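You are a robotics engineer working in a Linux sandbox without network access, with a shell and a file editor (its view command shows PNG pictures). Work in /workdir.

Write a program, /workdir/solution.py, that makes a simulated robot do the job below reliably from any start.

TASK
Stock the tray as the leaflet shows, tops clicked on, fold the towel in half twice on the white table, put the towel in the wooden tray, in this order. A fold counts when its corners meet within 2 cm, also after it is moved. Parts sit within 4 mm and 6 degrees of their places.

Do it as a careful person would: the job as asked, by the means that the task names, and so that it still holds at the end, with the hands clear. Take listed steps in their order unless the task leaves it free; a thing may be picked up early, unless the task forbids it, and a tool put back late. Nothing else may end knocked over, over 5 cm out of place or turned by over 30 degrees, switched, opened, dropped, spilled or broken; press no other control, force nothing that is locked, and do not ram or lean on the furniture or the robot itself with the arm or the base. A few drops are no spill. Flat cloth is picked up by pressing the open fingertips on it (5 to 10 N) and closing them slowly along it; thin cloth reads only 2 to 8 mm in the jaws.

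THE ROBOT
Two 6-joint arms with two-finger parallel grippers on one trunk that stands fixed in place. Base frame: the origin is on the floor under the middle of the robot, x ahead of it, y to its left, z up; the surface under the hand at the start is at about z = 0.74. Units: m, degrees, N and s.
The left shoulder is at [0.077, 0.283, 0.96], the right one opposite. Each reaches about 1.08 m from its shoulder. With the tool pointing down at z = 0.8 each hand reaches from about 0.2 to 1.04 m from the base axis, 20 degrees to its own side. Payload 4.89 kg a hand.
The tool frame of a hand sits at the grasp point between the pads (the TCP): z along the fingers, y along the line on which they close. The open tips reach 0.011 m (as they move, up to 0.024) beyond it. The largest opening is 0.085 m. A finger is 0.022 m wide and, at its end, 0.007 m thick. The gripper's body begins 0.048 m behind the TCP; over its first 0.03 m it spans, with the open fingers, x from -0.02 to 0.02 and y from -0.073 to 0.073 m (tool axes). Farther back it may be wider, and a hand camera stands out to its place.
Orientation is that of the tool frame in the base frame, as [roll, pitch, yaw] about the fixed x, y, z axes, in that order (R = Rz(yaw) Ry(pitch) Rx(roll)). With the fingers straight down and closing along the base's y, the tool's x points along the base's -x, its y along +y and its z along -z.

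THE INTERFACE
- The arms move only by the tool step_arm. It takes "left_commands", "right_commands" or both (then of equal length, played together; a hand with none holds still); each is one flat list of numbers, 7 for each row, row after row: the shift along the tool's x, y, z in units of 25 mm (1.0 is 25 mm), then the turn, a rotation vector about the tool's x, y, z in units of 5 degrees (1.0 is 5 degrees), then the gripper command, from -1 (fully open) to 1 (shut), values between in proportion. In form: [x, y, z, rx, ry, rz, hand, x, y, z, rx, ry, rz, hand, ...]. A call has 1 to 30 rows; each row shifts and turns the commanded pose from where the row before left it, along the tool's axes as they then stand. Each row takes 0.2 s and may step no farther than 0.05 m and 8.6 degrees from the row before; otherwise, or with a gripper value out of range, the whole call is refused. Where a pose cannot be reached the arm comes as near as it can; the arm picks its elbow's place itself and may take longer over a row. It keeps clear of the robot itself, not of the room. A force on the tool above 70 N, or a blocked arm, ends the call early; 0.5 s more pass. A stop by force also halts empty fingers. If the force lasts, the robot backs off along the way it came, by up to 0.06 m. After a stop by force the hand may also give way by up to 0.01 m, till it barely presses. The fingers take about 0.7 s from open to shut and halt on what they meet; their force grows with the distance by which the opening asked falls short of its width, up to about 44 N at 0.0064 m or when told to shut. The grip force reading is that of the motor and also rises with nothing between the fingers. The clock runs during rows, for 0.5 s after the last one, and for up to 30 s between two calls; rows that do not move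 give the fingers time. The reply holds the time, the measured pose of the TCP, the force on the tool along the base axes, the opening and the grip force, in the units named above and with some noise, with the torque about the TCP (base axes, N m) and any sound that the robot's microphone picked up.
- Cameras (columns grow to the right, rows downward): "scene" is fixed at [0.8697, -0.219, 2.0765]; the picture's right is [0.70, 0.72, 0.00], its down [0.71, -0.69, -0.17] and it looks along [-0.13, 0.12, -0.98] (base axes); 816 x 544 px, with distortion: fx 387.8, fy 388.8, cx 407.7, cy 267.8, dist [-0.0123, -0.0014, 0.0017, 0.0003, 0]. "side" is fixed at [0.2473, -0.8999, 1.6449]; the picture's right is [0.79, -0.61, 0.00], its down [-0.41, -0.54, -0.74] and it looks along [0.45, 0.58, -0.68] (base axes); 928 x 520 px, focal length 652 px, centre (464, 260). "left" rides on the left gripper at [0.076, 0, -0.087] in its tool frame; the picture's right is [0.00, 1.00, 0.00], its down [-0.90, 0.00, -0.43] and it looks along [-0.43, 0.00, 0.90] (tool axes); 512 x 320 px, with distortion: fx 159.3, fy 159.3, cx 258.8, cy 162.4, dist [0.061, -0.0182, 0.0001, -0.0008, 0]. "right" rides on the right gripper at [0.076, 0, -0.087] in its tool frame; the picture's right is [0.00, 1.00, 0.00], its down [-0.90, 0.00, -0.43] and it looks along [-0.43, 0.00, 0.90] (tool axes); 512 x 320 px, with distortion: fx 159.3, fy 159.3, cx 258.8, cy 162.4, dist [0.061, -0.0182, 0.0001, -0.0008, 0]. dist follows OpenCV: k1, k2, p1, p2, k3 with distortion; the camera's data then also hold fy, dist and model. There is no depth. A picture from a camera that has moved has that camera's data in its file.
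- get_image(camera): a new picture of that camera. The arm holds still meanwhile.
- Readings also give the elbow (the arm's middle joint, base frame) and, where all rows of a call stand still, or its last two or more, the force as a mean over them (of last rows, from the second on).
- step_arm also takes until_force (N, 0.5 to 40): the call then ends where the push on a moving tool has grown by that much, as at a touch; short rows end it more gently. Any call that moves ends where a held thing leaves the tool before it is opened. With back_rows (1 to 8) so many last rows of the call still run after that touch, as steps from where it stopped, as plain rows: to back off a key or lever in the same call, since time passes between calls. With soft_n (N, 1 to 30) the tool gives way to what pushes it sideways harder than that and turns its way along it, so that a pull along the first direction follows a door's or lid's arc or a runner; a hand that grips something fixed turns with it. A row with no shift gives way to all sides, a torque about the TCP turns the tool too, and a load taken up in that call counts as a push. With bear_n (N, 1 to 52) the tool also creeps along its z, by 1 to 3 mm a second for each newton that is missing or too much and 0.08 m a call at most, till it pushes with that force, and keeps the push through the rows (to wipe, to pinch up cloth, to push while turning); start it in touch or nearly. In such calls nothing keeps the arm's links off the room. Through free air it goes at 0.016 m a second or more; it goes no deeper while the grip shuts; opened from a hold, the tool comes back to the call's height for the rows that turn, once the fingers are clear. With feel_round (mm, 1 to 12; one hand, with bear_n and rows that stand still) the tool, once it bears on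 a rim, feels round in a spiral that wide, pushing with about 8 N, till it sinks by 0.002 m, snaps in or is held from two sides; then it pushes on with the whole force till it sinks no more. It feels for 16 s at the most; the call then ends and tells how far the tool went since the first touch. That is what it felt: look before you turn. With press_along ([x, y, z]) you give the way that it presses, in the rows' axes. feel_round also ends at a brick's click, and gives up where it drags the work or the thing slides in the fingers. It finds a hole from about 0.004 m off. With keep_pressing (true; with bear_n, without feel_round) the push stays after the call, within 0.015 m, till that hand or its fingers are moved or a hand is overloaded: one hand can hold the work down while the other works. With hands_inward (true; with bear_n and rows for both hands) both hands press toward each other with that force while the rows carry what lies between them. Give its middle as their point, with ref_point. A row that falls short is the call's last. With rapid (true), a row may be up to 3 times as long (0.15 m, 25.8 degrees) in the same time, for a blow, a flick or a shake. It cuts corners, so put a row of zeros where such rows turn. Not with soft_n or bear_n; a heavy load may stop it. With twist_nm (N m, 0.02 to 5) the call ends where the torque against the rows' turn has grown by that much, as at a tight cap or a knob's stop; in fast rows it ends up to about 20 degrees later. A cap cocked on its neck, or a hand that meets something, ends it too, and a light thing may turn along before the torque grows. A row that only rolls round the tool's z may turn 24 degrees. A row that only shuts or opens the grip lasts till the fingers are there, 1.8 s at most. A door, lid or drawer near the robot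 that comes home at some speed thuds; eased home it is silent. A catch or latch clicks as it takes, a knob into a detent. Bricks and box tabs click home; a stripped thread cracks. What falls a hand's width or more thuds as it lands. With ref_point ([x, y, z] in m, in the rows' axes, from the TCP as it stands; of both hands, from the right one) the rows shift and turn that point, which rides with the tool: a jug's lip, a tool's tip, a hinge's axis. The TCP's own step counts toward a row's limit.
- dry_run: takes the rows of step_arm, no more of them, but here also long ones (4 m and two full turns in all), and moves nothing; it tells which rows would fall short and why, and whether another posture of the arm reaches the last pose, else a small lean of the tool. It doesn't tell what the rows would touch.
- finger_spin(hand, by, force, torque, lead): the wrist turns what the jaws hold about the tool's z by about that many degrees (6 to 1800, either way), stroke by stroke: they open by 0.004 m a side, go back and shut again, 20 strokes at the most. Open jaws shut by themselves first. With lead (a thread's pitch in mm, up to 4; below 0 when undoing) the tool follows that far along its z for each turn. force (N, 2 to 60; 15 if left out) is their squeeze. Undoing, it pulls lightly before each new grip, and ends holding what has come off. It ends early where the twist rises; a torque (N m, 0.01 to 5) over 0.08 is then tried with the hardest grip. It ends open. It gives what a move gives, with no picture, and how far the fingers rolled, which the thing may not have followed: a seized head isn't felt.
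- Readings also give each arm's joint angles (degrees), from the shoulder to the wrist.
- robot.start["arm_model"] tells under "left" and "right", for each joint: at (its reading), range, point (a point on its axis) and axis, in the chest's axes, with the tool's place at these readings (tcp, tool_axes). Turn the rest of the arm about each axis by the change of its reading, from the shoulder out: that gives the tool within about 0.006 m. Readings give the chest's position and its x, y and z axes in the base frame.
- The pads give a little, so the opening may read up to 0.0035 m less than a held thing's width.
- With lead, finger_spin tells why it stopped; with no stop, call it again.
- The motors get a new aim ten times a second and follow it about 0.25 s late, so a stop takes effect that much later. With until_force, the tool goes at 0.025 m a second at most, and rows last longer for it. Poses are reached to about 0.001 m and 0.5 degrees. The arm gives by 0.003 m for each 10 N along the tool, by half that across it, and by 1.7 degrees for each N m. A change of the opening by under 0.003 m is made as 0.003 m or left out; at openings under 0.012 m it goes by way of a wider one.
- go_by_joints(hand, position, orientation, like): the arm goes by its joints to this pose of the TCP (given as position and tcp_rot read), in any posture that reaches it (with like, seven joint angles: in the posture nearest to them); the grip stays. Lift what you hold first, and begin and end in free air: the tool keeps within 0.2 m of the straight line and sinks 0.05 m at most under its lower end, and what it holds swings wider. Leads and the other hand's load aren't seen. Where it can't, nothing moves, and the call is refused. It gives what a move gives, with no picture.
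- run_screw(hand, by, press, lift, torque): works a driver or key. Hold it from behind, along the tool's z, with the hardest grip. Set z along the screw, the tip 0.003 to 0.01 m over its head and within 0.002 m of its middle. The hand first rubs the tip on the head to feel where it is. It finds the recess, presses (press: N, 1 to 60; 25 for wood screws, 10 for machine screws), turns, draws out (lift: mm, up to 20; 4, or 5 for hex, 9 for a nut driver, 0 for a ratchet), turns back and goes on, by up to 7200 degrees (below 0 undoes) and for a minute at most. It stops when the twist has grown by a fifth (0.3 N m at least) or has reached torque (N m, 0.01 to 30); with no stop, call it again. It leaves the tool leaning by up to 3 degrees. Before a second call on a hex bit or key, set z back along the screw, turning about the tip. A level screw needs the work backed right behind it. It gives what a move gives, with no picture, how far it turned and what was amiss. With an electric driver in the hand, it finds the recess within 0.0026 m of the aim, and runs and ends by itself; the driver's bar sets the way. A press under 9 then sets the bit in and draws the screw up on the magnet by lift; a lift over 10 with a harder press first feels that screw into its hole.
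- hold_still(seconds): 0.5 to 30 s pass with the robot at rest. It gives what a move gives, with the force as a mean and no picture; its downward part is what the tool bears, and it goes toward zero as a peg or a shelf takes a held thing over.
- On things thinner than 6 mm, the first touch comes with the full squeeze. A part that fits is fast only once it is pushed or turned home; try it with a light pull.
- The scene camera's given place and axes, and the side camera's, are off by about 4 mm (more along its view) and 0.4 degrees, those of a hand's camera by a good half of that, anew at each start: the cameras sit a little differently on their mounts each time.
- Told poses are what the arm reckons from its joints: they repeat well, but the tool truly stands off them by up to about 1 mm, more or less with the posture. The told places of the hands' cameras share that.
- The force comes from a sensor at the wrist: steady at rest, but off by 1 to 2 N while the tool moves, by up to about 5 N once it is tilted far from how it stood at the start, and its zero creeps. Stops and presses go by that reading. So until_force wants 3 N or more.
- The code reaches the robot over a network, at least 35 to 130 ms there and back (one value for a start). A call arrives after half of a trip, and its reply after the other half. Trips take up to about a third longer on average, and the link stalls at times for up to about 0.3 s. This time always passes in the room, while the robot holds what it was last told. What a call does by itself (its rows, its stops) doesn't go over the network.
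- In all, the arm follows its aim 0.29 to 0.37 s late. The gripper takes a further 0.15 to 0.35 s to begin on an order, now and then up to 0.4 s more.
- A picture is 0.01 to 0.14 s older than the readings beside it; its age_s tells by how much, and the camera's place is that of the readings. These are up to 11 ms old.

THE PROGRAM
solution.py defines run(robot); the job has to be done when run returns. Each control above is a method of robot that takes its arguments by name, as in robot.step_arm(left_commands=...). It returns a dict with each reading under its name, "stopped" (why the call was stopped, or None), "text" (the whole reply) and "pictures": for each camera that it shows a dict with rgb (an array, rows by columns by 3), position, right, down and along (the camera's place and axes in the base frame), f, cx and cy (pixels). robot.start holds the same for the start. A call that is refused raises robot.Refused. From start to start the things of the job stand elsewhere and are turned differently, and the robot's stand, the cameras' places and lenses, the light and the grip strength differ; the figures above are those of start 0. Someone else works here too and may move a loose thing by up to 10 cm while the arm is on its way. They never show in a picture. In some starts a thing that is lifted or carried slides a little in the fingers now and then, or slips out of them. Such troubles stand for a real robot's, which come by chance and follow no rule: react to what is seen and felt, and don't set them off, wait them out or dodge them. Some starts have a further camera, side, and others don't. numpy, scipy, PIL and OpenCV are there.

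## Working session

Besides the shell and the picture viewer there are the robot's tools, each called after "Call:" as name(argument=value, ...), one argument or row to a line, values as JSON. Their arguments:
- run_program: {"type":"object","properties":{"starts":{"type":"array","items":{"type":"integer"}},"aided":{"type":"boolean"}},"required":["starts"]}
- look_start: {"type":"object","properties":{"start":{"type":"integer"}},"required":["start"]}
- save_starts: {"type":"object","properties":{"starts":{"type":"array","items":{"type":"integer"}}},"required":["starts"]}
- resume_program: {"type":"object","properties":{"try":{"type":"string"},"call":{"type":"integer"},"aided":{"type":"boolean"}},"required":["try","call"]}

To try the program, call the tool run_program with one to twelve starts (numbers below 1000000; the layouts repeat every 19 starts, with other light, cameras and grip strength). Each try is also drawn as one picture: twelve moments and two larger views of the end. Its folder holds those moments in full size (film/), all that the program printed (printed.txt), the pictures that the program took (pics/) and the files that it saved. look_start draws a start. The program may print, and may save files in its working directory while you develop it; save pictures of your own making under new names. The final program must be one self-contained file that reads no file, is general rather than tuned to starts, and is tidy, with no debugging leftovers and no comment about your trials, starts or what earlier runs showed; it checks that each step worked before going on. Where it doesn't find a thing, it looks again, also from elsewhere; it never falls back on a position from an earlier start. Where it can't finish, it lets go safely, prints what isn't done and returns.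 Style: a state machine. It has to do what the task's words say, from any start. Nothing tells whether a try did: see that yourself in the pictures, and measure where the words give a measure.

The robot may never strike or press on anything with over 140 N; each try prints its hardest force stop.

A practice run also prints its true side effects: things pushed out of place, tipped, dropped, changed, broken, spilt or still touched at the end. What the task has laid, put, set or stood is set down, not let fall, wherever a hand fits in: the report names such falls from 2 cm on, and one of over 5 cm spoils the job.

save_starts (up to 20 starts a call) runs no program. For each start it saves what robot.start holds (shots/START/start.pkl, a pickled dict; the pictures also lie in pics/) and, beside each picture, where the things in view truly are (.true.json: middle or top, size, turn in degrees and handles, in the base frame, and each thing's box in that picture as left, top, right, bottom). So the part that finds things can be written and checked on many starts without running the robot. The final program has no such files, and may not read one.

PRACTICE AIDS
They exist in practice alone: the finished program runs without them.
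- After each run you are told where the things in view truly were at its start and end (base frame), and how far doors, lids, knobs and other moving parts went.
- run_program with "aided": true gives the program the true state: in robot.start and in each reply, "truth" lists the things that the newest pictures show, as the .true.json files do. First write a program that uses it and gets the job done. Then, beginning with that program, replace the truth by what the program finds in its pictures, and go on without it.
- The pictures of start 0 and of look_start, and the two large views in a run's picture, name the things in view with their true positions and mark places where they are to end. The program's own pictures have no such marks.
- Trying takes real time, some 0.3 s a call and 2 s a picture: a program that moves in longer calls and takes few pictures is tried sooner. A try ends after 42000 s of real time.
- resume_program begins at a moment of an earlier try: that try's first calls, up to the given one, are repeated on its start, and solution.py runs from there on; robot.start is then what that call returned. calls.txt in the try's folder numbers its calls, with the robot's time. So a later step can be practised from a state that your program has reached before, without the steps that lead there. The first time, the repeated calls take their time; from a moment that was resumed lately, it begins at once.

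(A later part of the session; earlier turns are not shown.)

```bash
cd /workdir && wc -l dev/src/*.py && cat dev/r.py
```

```text
   257 dev/src/a_geometry.py
   269 dev/src/b_vision.py
   216 dev/src/c_parts.py
   200 dev/src/d_room.py
   125 dev/src/e_worker.py
   145 dev/src/f_cloth.py
   178 dev/src/g_clothworker.py
   306 dev/src/h_stock.py
   257 dev/src/i_towel.py
    40 dev/src/z_main.py
  1993 total
ctx5: src files now a_geometry b_vision c_parts d_room e_worker f_cloth g_clothworker h_stock i_towel z_main; stocking recovery (fallen, turn_over, uncover, press_home) written. dev/sm.py RUN = state summary per try
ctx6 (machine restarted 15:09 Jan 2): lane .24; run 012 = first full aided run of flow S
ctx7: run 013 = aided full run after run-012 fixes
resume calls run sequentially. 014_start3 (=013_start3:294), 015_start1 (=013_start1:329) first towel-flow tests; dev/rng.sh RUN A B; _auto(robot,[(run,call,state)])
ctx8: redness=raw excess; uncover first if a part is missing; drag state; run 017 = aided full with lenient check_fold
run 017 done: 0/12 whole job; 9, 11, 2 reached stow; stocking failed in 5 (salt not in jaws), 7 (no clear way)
PATIENCE = 4; _LIMIT[0] = 6000; MEET, FLAW = 0.03, 1e9
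```

```bash
cd /workdir && cat dev/src/i_towel.py
```

```text
# ---------------------------------------------------------------- folding the towel

SIZES = [(LONG, SHORT), (SHORT, LONG / 2), (SHORT / 2, LONG / 2)]      # ahead and across, by the number of folds
MEET, FLAW = 0.014, 400


class Folder(Stocker):
    """The states that spread the towel, fold it and put it in the tray."""

    def __init__(self, robot):
        super().__init__(robot)
        self.holder, self.rounds, self.turns, self.folds = "left", 0, 0, 0
        self.corners, self.under, self.points, self.neat = {}, {}, {}, False

    def axis(self, z):
        return at([max(self.spot(0.14)[0], 0.73), self.spot(0, 0.06)[1]], z)

    def waiting(self, hand):
        return reaching(hand, self.axis(1.15), 0, 0.17)

    def stocked(self):
        self.room.towel = np.zeros((0, 4))
        return self.gather

    def gather(self):
        self.holder, self.rounds = self.pinch_up(), 0
        return self.hang

    def regroup(self):
        """Begins the spreading anew, from where a hand still holds the towel."""
        holders = [hand for hand in HANDS if self.holds(hand)]
        if len(holders) > 1:
            self.rig.grip(holders.pop(), 0.04)
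        self.both(self.lifted(HANDS, 0.95), pace=0.5)
        self.holder, self.rounds, self.folds = (*holders, "left")[0], 0, 0
        return self.hang if holders else self.gather

    def hang(self):
        """Lets the towel hang from one hand, with the other ready before it."""
        holder, taker = self.holder, OTHER[self.holder]
        up = {hand: within(hand, pose) for hand, pose in self.lifted(HANDS, 1.1).items()}
        self.both(up, {holder: leaning(holder, self.axis(HANG_Z[holder])), taker: self.waiting(taker)}, openings={taker: OPEN}, pace=0.6, rest=3)
        if not self.holds(holder):
            raise Trouble("the towel fell from the jaws")
        return self.take_tip

    def swings(self, hand, end):
        """The ways from which the hand can come at the end of the hanging towel."""
        able, holding = [], whole_arm(OTHER[hand], self.rig.pose(OTHER[hand]))
        for swing in range(-40, 31, 10):
            poses = [reaching(hand, end + rise * UP, swing, back, pitch) for rise, back, pitch in ((0.03, 0.13, 77), (-0.04, 0.11, 90), (0, 0, 90))]
            if self.room.clearance(hand, poses, hand_spheres(OPEN)) > 0.04 and min(between(whole_arm(hand, pose), holding) for pose in poses) > 0.05:
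                able.append(swing)
        if not able:
            raise Trouble("the end of the hanging towel is out of reach")
        return able

    def take_tip(self):
        """The free hand rises round the lowest end of the hanging towel, which is a corner, and takes it."""
        rig, holder, taker = self.rig, self.holder, OTHER[self.holder]
        top, views = self.tip(holder), []
        self.rounds += 1
        if self.rounds > 9 or not self.holds(holder):
            raise Trouble("no corner of the towel could be taken")
        end, _ = lowest_end([self.view(taker)], top)
        end = at(top, 1.27 if end is None else max(end[2], 1.0))
        able = self.swings(taker, end)
        swings = able[-1], able[len(able) // 2], able[0]
        for swing in swings:
            rig.go(taker, reaching(taker, end + 0.03 * UP, swing, 0.13), rest=2)
            views.append(self.view(taker))
        end, widths = lowest_end(views, top)
        if end is not None and apart(end, top) < 0.12:
            swing = min(self.swings(taker, end), key=lambda swing: abs(swing - swings[np.argmin(widths)]))
            rig.go(taker, reaching(taker, end - 0.04 * UP, swing, 0.11, 90), reaching(taker, end - 0.04 * UP, swing, 0.004, 90), pace=0.7)
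            rig.go(taker, reaching(taker, end + 0.018 * UP, swing, 0.004, 90), pace=0.25, rest=1)
            rig.play({taker: [rig.pose(taker)] * 6}, {taker: [0.06, 0.04, 0.02, 0, 0, 0]})
            if self.holds(taker):
                return self.lay_diagonal if top[2] - end[2] > 0.41 else self.swap
            rig.grip(taker, OPEN)
            rig.go(taker, reaching(taker, end - 0.03 * UP, swing, 0.11, 90), pace=0.7)
        yaw = azimuth(holder, top) + (0, 65, -65)[self.rounds % 3]
        self.both({holder: leaning(holder, self.axis(HANG_Z[holder]), yaw), taker: self.waiting(taker)}, pace=0.6, rest=4)
        return self.take_tip

    def swap(self):
        """The hand that held the towel leaves it to the other one."""
        holder, taker = self.holder, OTHER[self.holder]
        self.carry({hand: tipped(self.axis(1.16 if hand == holder else 1.26) + 0.09 * SIDE[hand] * LEFT,
                                 tool(-25 * SIDE[hand], 45)) for hand in HANDS}, pace=0.6)
        self.rig.grip(holder, OPEN)
        self.holder = taker
        return self.hang

    def lay_diagonal(self):
        """Stretches the towel between two opposite corners and lays it down, the other two trailing."""
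        self.grips, self.lines = TIP_GRIPS, {hand: self.spot(0, 0.06 + 0.19 * SIDE[hand])[1] for hand in HANDS}
        self.carry(self.stage(0.1, 0.4, 90), pace=0.5, rest=1)
        if self.stretch(np.hypot(LONG, SHORT)) < 0.425:
            return self.swap
        self.lines = {hand: y - 0.02 * SIDE[hand] for hand, y in self.lines.items()}
        self.drape(0.24, 0.09)
        return self.take_flap

    def take_flap(self):
        """One hand lets go and takes the trailing corner that shares a short edge with the other hand's."""
        rig, middle = self.rig, (self.tip("left") + self.tip("right")) / 2
        outward = {hand: 180 - 12 * SIDE[hand] for hand in HANDS}
        cloths = {hand: Cloth(self.view(hand), at(middle + [-0.14, 0.12 * SIDE[hand], 0], TABLE_Z + 0.002), 0.12) for hand in HANDS}
        tips = {hand: cloth.extreme(outward[hand]) for hand, cloth in cloths.items() if cloth.there or not cloths[OTHER[hand]].there}
        side = min(tips, key=lambda hand: tips[hand][0])
        hand, inward = OTHER[side], -heading(outward[side])
        self.carry(self.stage(0.29, 0.03, 90), pace=0.3)
        rig.grip(hand, 0.04, rows=2)
        for _ in range(2):
            cloth = self.cloths({hand: tips[side] - 0.03 * SIDE[side] * LEFT}, 0.1)[hand]
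            corner = cloth.corner(outward[side])
            point = corner.point + 0.035 * inward if corner.neat else cloth.extreme(outward[side]) + 0.027 * inward
            if self.pinch(hand, point, 78 * SIDE[side], 0.038, 0.015):
                return self.spread
        raise Trouble("the towel's third corner did not come up in the jaws")

    def spread(self):
        """Lays the towel out from the two corners of a short edge."""
        self.lines = {hand: self.spot(0, 0.09 * SIDE[hand])[1] for hand in HANDS}
        self.carry(self.lifted(HANDS, 0.92), self.stage(0.1, LONG + 0.05, 90), pace=0.5, rest=1)
        if not 0.17 < self.stretch(SHORT + 0.03) < SHORT + 0.015:
            raise Trouble("the hands do not hold a short edge of the towel")
        self.drape(LONG - 0.02, 0.03)
        self.draw_back()
        self.turns = 0
        return self.leave_flat

    def draw_back(self):
        """Draws up what still hangs over the table's edge, then holds the towel's end over its near half."""
        half = SIZES[self.folds][0] / 2 - 0.015
        rises = [(0.255, 0.07)] if self.folds else [(0.3, 0.08), (0.3, 0.235), (0.28, 0.18)]
        self.carry(*(self.stage(*place, 90) for place in rises + [(0.04 + 0.75 * half, 0.8 * half)]), pace=0.35, rest=2)

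    def leave_flat(self):
        """Lays the held end down, pointing away, so that the near end can be taken."""
        self.carry(self.stage(0.2, 0.075, 90), self.stage(0.27, 0.012, 102), pace=0.35)
        self.let_slide([0.025, 0, 0.025])
        return self.take_edge

    def near_places(self):
        """Where the towel's near corners should lie."""
        return {hand: self.spot(0.03, SIZES[self.folds][1] / 2 * SIDE[hand], 0.001 + 0.003 * self.folds) for hand in HANDS}

    def near_corners(self, cloths):
        """The towel's near corners, and whether the edge between them lies flat."""
        corners = {hand: (cloth.stacked if self.folds else cloth.corner)(OUTWARD[hand]) for hand, cloth in cloths.items()}
        gap = apart(corners["left"].point, corners["right"].point)
        neat = all(corner.neat for corner in corners.values()) and abs(gap - SIZES[self.folds][1]) < (0.02 if self.folds else 0.012)
        if self.folds and not neat or not 0.18 < gap < SHORT + 0.04:
            raise Trouble("the towel's near edge does not lie as it should")
        return corners, neat

    def take_edge(self):
        """Brings the near edge over the table's edge and takes its corners by their faces."""
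        self.corners, self.neat = self.near_corners(self.cloths(self.near_places()))
        self.turns += 1
        if self.turns > 6:
            raise Trouble("the towel does not come to lie flat")

        def find(cloth, hand):
            if not self.corners[hand].neat:
                return cloth.extreme(180 - 30 * SIDE[hand])
            return cloth.flattened(OUTWARD[hand], cloth.outline(OUTWARD[hand]), self.corners[hand].pattern)

        points = {hand: corner.point for hand, corner in self.corners.items()}
        gap, overhang = apart(*points.values()), 0.019 if self.folds else 0.016
        self.points = self.bring_out(points, {hand: self.spot(-overhang, gap / 2 * SIDE[hand], p[2] - TABLE_Z) for hand, p in points.items()}, find)
        if self.scoop({hand: p[1] - 0.022 * SIDE[hand] for hand, p in self.points.items()}):
            return self.stow if self.folds == 2 else self.lay_out
        self.let_slide(-0.04 * AHEAD)
        return self.take_edge

    def lay_out(self):
        """Turns the towel over, which draws its other end flat."""
        long, wide = SIZES[self.folds]
        self.carry(self.stage(0.0, 0.1, 70), self.stage(0.02, 0.25, 90), self.stage(0.0, long + 0.04, 90), pace=0.5)
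        self.stretch(wide)
        self.drape(long - 0.02, 0.012)
        if self.neat:
            return self.fold_over
        self.draw_back()
        return self.leave_flat

    def fold_over(self):
        """The held corners are brought back onto the near ones."""
        half, places = SIZES[self.folds][0] / 2 - 0.015, self.near_places()
        held = {hand: Cloth(self.view(hand), at(self.tip(hand), places[hand][2])).beyond(SIDE[hand], self.tip(hand), self.corners[hand].pattern[::-1])
                for hand in HANDS}
        self.draw_back()
        self.under, neat = self.near_corners({hand: Cloth(self.view(hand), places[hand]) for hand in HANDS})
        if not neat:
            return self.leave_flat
        across = np.mean([self.under[hand].point[1] - held[hand][1] - self.lines[hand] for hand in HANDS])
        self.lines = {hand: y + across for hand, y in self.lines.items()}
        ahead = {hand: self.under[hand].point[0] + held[hand][0] + 0.002 - self.spot(0)[0] for hand in HANDS}
        self.carry(*({hand: self.stage(ahead[hand] + more, height, dip)[hand] for hand in HANDS}
                     for more, height, dip in ((0.54 * half, 0.75 * half, 75), (0.15 * half, 0.42 * half, 60), (0, 0.014 + 0.003 * self.folds, DIP))),
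                   pace=0.3, rest=1)
        self.let_slide(-0.045 * AHEAD)
        return self.check_fold

    def check_fold(self):
        """The corners that were laid have to lie flat and on those under them."""
        for hand, cloth in self.cloths({hand: corner.point + 0.003 * UP for hand, corner in self.under.items()}).items():
            self.corners[hand] = cloth.uppermost(OUTWARD[hand], cloth.outline(OUTWARD[hand]), self.corners[hand].pattern)
        if any(apart(corner.point, self.under[hand].point) > MEET or corner.flaw > FLAW for hand, corner in self.corners.items()):
            raise Trouble("the corners of the fold do not meet")
        self.folds, self.turns = self.folds + 1, 0
        return self.turn_round if self.folds == 1 else self.take_edge

    def turn_round(self):
        """Turns the once folded towel a quarter round on the table, under the fingertips of both hands."""
        left, right = (self.corners[hand].point for hand in HANDS)
        skew = bearing(left - right) - 90
        middle = (left + right) / 2 + LONG / 4 * heading(skew)
        self.press_on({hand: middle + SIDE[hand] * turn(UP, skew) @ [-0.07, 0.107, 0] for hand in HANDS}, 45)
        poses, shift, stages = {hand: self.rig.pose(hand) for hand in HANDS}, at(self.spot(0.18) - middle, 0), []
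        for share in np.linspace(0, 1, 13)[1:]:
            T = turn(UP, -share * (90 + skew))
            stages.append({hand: (middle + shift * min(2.5 * share, 1) + T @ (p - middle), T @ R) for hand, (p, R) in poses.items()})
        self.both(*stages, pace=0.4, bear_n=4, rest=1)
        return self.take_edge

    def stow(self):
        """Carries the towel to the tray and lays it in, its folded edge first."""
        goal = at(self.room.tray, TRAY_FLOOR) + turn(UP, self.room.tray[2]) @ HOLLOW_MIDDLE
        hang, floor = SHORT / 2 - 0.027, TRAY_FLOOR - TABLE_Z
        far = goal[0] - self.spot(0)[0] + SHORT / 4 - 0.008
        self.carry(self.stage(0.02, 0.09, 60), self.stage(far - 0.04, 0.19, 75), pace=0.4)
        self.lines = {hand: y + goal[1] - np.mean([p[1] for p in self.points.values()]) for hand, y in self.lines.items()}
        self.carry(self.stage(far - 0.04, 0.19, 75), self.stage(far, 0.17, 75), pace=0.4, rest=3)
        self.carry(*(self.stage(far - hang * np.cos(a), floor + 0.014 + hang * np.sin(a), DIP + 25 * np.sin(a)) for a in np.radians([90, 70, 50, 25, 0])),
                   pace=0.25, rest=1)
        self.let_slide([-0.032, 0, 0.014])
        self.points = {"right": goal + 0.008 * UP}
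        return self.check_tray

    def check_tray(self):
        """The towel has to lie in the tray's compartment, no larger than it was folded."""
        self.both(self.lifted(HANDS, 0.9), pace=0.6)
        self.rig.go("left", PARKED["left"])
        points = self.cloths(self.points)["right"].points
        size = np.diff(np.percentile(points @ turn(UP, self.room.tray[2])[:2, :2], [0.2, 99.8], axis=0), axis=0)[0]
        if np.percentile(self.room.in_hollow(np.c_[points, points[:, 0]]), 0.2) < -0.006 or np.abs(size - [SHORT / 2, LONG / 2]).max() > 0.028:
            raise Trouble("the towel does not lie folded in the tray")
        return self.finish

    def finish(self):
        self.travel(OPEN, **PARKED)
```

```bash
cd /workdir && cat dev/src/g_clothworker.py
```

```text
# ---------------------------------------------------------------- handling the towel

OUTWARD = {"left": 135, "right": 225}
HANG_Z = {"left": 1.58, "right": 1.53}
DIP = 50


def level_grip(swing, camera):
    """Fingers ahead, swung to the left by swing, one over the other; camera: 1 if it is on their left, else -1."""
    return turn(UP, swing) @ np.c_[camera * LEFT, camera * UP, AHEAD]


def upright_grip(yaw, lean):
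    """The grip that has the fingers down, with this yaw and leaning to the left, when it is dipped by 90 degrees."""
    return turn(LEFT, -90) @ turn(AHEAD, lean) @ tool(yaw)


FACE_GRIPS = {hand: level_grip(-15 * SIDE[hand], SIDE[hand]) for hand in HANDS}
TIP_GRIPS = {hand: upright_grip(-50 * SIDE[hand], -12 * SIDE[hand]) for hand in HANDS}


def tipped(point, R, opening=0.0):
    """The pose in which the tip of the lower finger is at the point."""
    return point + R[:, 1] * np.sign(R[2, 1]) * opening / 2 - R[:, 2] * tip_reach(opening), R


def reaching(hand, point, swing, back=0.0, pitch=77):
    """The pose with nearly level fingers that stands back from a point."""
    R = tool(azimuth(hand, point) + (swing - 10) * SIDE[hand], pitch)
    return point - back * R[:, 2], R


class ClothWorker(Worker):
    """The moves that the towel needs. They are made in the free lane between the tray and the holder."""

    def __init__(self, robot):
        super().__init__(robot)
        self.grips, self.lines = {}, {}

    def spot(self, ahead, across=0.0, height=0.0):
        """A point given from the middle of the lane at the table's front edge."""
        room = self.room
        middle = room.tray[1] + TRAY[1] / 2 + 0.24
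        return np.array([room.table[0] - TABLE[0] / 2 + ahead, middle + across, TABLE_Z + height])

    def holds(self, hand):
        return self.rig.opening[hand] == 0 and self.rig.width(hand) > 0.0007

    def tip(self, hand):
        p, R = self.rig.pose(hand)
        return p + R[:, 2] * tip_reach(0)

    def both(self, *stages, **options):
        """Moves the hands together through stages, each a pose for every moving hand."""
        return self.rig.move({hand: [stage[hand] for stage in stages] for hand in stages[0]}, **options)

    def carry(self, *stages, **options):
        stopped = self.both(*stages, **options)
        if stopped or not all(self.holds(hand) for hand in stages[0]):
            raise Trouble(f"the towel got away on its way ({stopped})")

    def lifted(self, hands, z):
        return {hand: raised(self.rig.pose(hand), max(z - self.rig.pose(hand)[0][2], 0)) for hand in hands}

    def cloths(self, points, reach=0.2):
        """Looks straight down on the towel round a point with each hand."""
        aside = max(0.34 - apart(*points.values()), 0) / 2 if len(points) > 1 else 0.0
        self.both(self.lifted(points, 0.86),
                  {hand: leaning(hand, at(p + [CAMERA[0], aside * SIDE[hand], 0], 0.94), 0) for hand, p in points.items()}, rest=1)
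        return {hand: Cloth(self.view(hand), p, reach) for hand, p in points.items()}

    def pinch(self, hand, point, yaw, opening, top):
        """Presses the open fingertips on cloth that lies no higher than top, and closes them along it."""
        rig = self.rig
        p, R = leaning(hand, at(point, TABLE_Z + 0.08), yaw)
        pose = at(point, TABLE_Z + 0.011 * abs(R[2, 0]) + opening / 2 * abs(R[2, 1])) - R[:, 2] * tip_reach(opening), R
        self.both(self.lifted([hand], 0.86), {hand: raised(pose, top + 0.04)}, {hand: raised(pose, top)}, openings={hand: opening}, rest=1)
        rig.go(hand, raised(pose, -0.004), pace=0.08, until_force=4)
        rig.play({hand: [rig.pose(hand)] * 11}, {hand: np.r_[opening, np.linspace(opening, 0, 8), 0, 0]}, bear_n=7, press_along=(-R[2]).tolist())
        return self.holds(hand)

    def pinch_up(self):
        """Pinches the towel, wherever and however it lies. Returns the hand that has it."""
        room = self.room
        self.travel(OPEN, **{hand: self.safe(hand, self.spot(0.2, 0.22 * SIDE[hand], 0.3)) for hand in HANDS})
        chart = Chart(room.table - TABLE / 2, room.table + TABLE / 2, 0.004)
        mask = towel_mask(chart, [self.view(camera) for camera in (*HANDS, "scene")], TABLE_Z + 0.02)
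        for part in room.loose:
            mask &= ~chart.near(part.middle(), 0.04)
        depth = cv2.distanceTransform(np.pad(np.uint8(mask), 1), cv2.DIST_L2, 3)[1:-1, 1:-1] * chart.step
        for level, xy in chart.peaks(depth, 12, 0.03):
            for hand in sorted(HANDS, key=lambda hand: -SIDE[hand] * (xy[1] - self.spot(0, -0.17)[1])):
                yaw = azimuth(hand, xy)
                poses = [leaning(hand, at(xy, z), yaw) for z in (0.89, TRAY_TOP + 0.03)]
                if level > 0.02 and room.clearance(hand, poses, hand_spheres(0.05), towel=False) > 0.005:
                    self.travel(**{hand: poses[0], OTHER[hand]: PARKED[OTHER[hand]]})
                    if not self.pinch(hand, xy, yaw, 0.05, 0.06):
                        raise Trouble("the towel did not come up in the jaws")
                    return hand
        raise Trouble("no place is seen at which the towel can be taken")

    def lay_heap(self, hand, point):
        """Lets the towel that hangs from a hand sink onto this point, and lets go of it."""
        high = leaning(hand, at(point, 1.33))
        self.rig.go(hand, within(hand, self.lifted([hand], 1.33)[hand]), high, pace=0.4, rest=4)
        self.rig.go(hand, leaning(hand, at(point, 0.85)), pace=0.35)
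        self.rig.grip(hand, 0.05)
        self.rig.shift(hand, 0.06 * UP)

    def press_on(self, points, yaw=0):
        """Sets shut fingertips on the cloth at these points."""
        poses = {hand: tipped(p, turn(UP, yaw) @ turn(AHEAD, -12 * SIDE[hand]) @ tool()) for hand, p in points.items()}
        self.both(self.lifted(points, 0.83), *({hand: raised(pose, z) for hand, pose in poses.items()} for z in (0.05, 0.012)),
                  openings=dict.fromkeys(points, 0.0), rest=1)
        self.both({hand: raised(pose, -0.01) for hand, pose in poses.items()}, pace=0.06, until_force=3)
        self.rig.play({hand: [self.rig.pose(hand)] * 5 for hand in points}, bear_n=4)

    def slide(self, points, goals):
        """Slides the towel so that its near corners go from points to goals."""
        self.press_on({hand: p + [0.055, -0.035 * SIDE[hand], 0] for hand, p in points.items()})
        self.both({hand: (self.rig.pose(hand)[0] + at(goals[hand] - p, 0), self.rig.pose(hand)[1]) for hand, p in points.items()},
                  pace=0.25, bear_n=4, rest=1)

    def bring_out(self, points, goals, find):
        """Slides the near corners over the table's edge. Returns where find(cloth, hand) then sees them."""
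        for _ in range(4):
            self.slide(points, goals)
            points = {hand: find(cloth, hand) for hand, cloth in self.cloths(goals).items()}
            if all((np.abs(p - goals[hand])[:2] < [0.004, 0.015]).all() for hand, p in points.items()):
                return points
        raise Trouble("the towel does not slide to the table's edge")

    def stage(self, ahead, height, dip, opening=0.0):
        """The poses with the lower fingertips at this place, each hand on its line and with its grip, dipped as far as it can be."""
        options = [{hand: tipped(self.spot(ahead, 0, height) * [1, 0, 1] + self.lines[hand] * LEFT, turn(LEFT, dip + change) @ grip, opening)
                    for hand, grip in self.grips.items()} for change in sorted(range(-24, 25, 3), key=abs)]
        return next((poses for poses in options if all(posture(hand, pose, 32, 159) for hand, pose in poses.items())), options[0])

    def scoop(self, lines):
        """Takes cloth that stands over the table's edge by its faces, from below. Returns whether each hand has it."""
        rig, self.grips, self.lines, face = self.rig, FACE_GRIPS, lines, -0.005
        self.both(self.lifted(HANDS, 0.86), self.stage(-0.04, 0.07, DIP + 10, OPEN), self.stage(-0.04, 0.0, DIP, OPEN),
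                  openings=dict.fromkeys(HANDS, OPEN), rest=1)
        self.both(self.stage(-0.036, -0.033, DIP, OPEN), self.stage(face - 0.008, -0.033, DIP, OPEN), pace=0.3)
        if self.both(self.stage(face, -0.033, DIP, OPEN), pace=0.05, until_force=4):
            face -= 0.006
            self.both(self.stage(face, -0.033, DIP, OPEN))
        self.both(self.stage(face, 0.009, DIP, OPEN), self.stage(0.005, 0.011, DIP, OPEN), pace=0.15)
        widths = np.r_[np.linspace(OPEN, 0, 8)[1:], 0, 0]
        rig.play({hand: [self.stage(0.005, 0.011, DIP, w)[hand] for w in widths] for hand in HANDS}, dict.fromkeys(HANDS, widths))
        return all(self.holds(hand) for hand in HANDS)

    def let_slide(self, away):
        """Raises the upper fingers and draws the lower ones from under the cloth."""
        rig, widths = self.rig, np.array([0.01, 0.02, 0.03, 0.03])
        rig.play({hand: [tipped(self.tip(hand), rig.pose(hand)[1], w) for w in (0, *widths[:-1])] for hand in HANDS}, dict.fromkeys(HANDS, widths))
        self.both({hand: (rig.pose(hand)[0] + away, rig.pose(hand)[1]) for hand in HANDS}, pace=0.25)

    def stretch(self, most):
        """Draws the hands apart till the cloth between them is just straight. Returns how far apart they are then."""
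        rig = self.rig

        def spread(gap):
            more = (gap - apart(self.tip("left"), self.tip("right"))) / 2
            return {hand: (rig.pose(hand)[0] + more * SIDE[hand] * LEFT, rig.pose(hand)[1]) for hand in HANDS}

        self.both(spread(most), pace=0.08, until_force=3)
        self.carry(spread(apart(self.tip("left"), self.tip("right")) - 0.004), pace=0.1)
        self.lines = {hand: self.tip(hand)[1] for hand in HANDS}
        return self.lines["left"] - self.lines["right"]

    def drape(self, hang, height):
        """Lowers the hanging towel before the table's edge and draws it over the edge, till the hands are far out at this height."""
        self.carry(self.stage(-0.035, hang + 0.06, 90), pace=0.4, rest=3)
        self.carry(self.stage(-0.035, 0.18, 90), self.stage(0.07, 0.14, 90), self.stage(0.2, height + 0.03, 90), self.stage(0.285, height, 90),
                   pace=0.33, rest=1)
```

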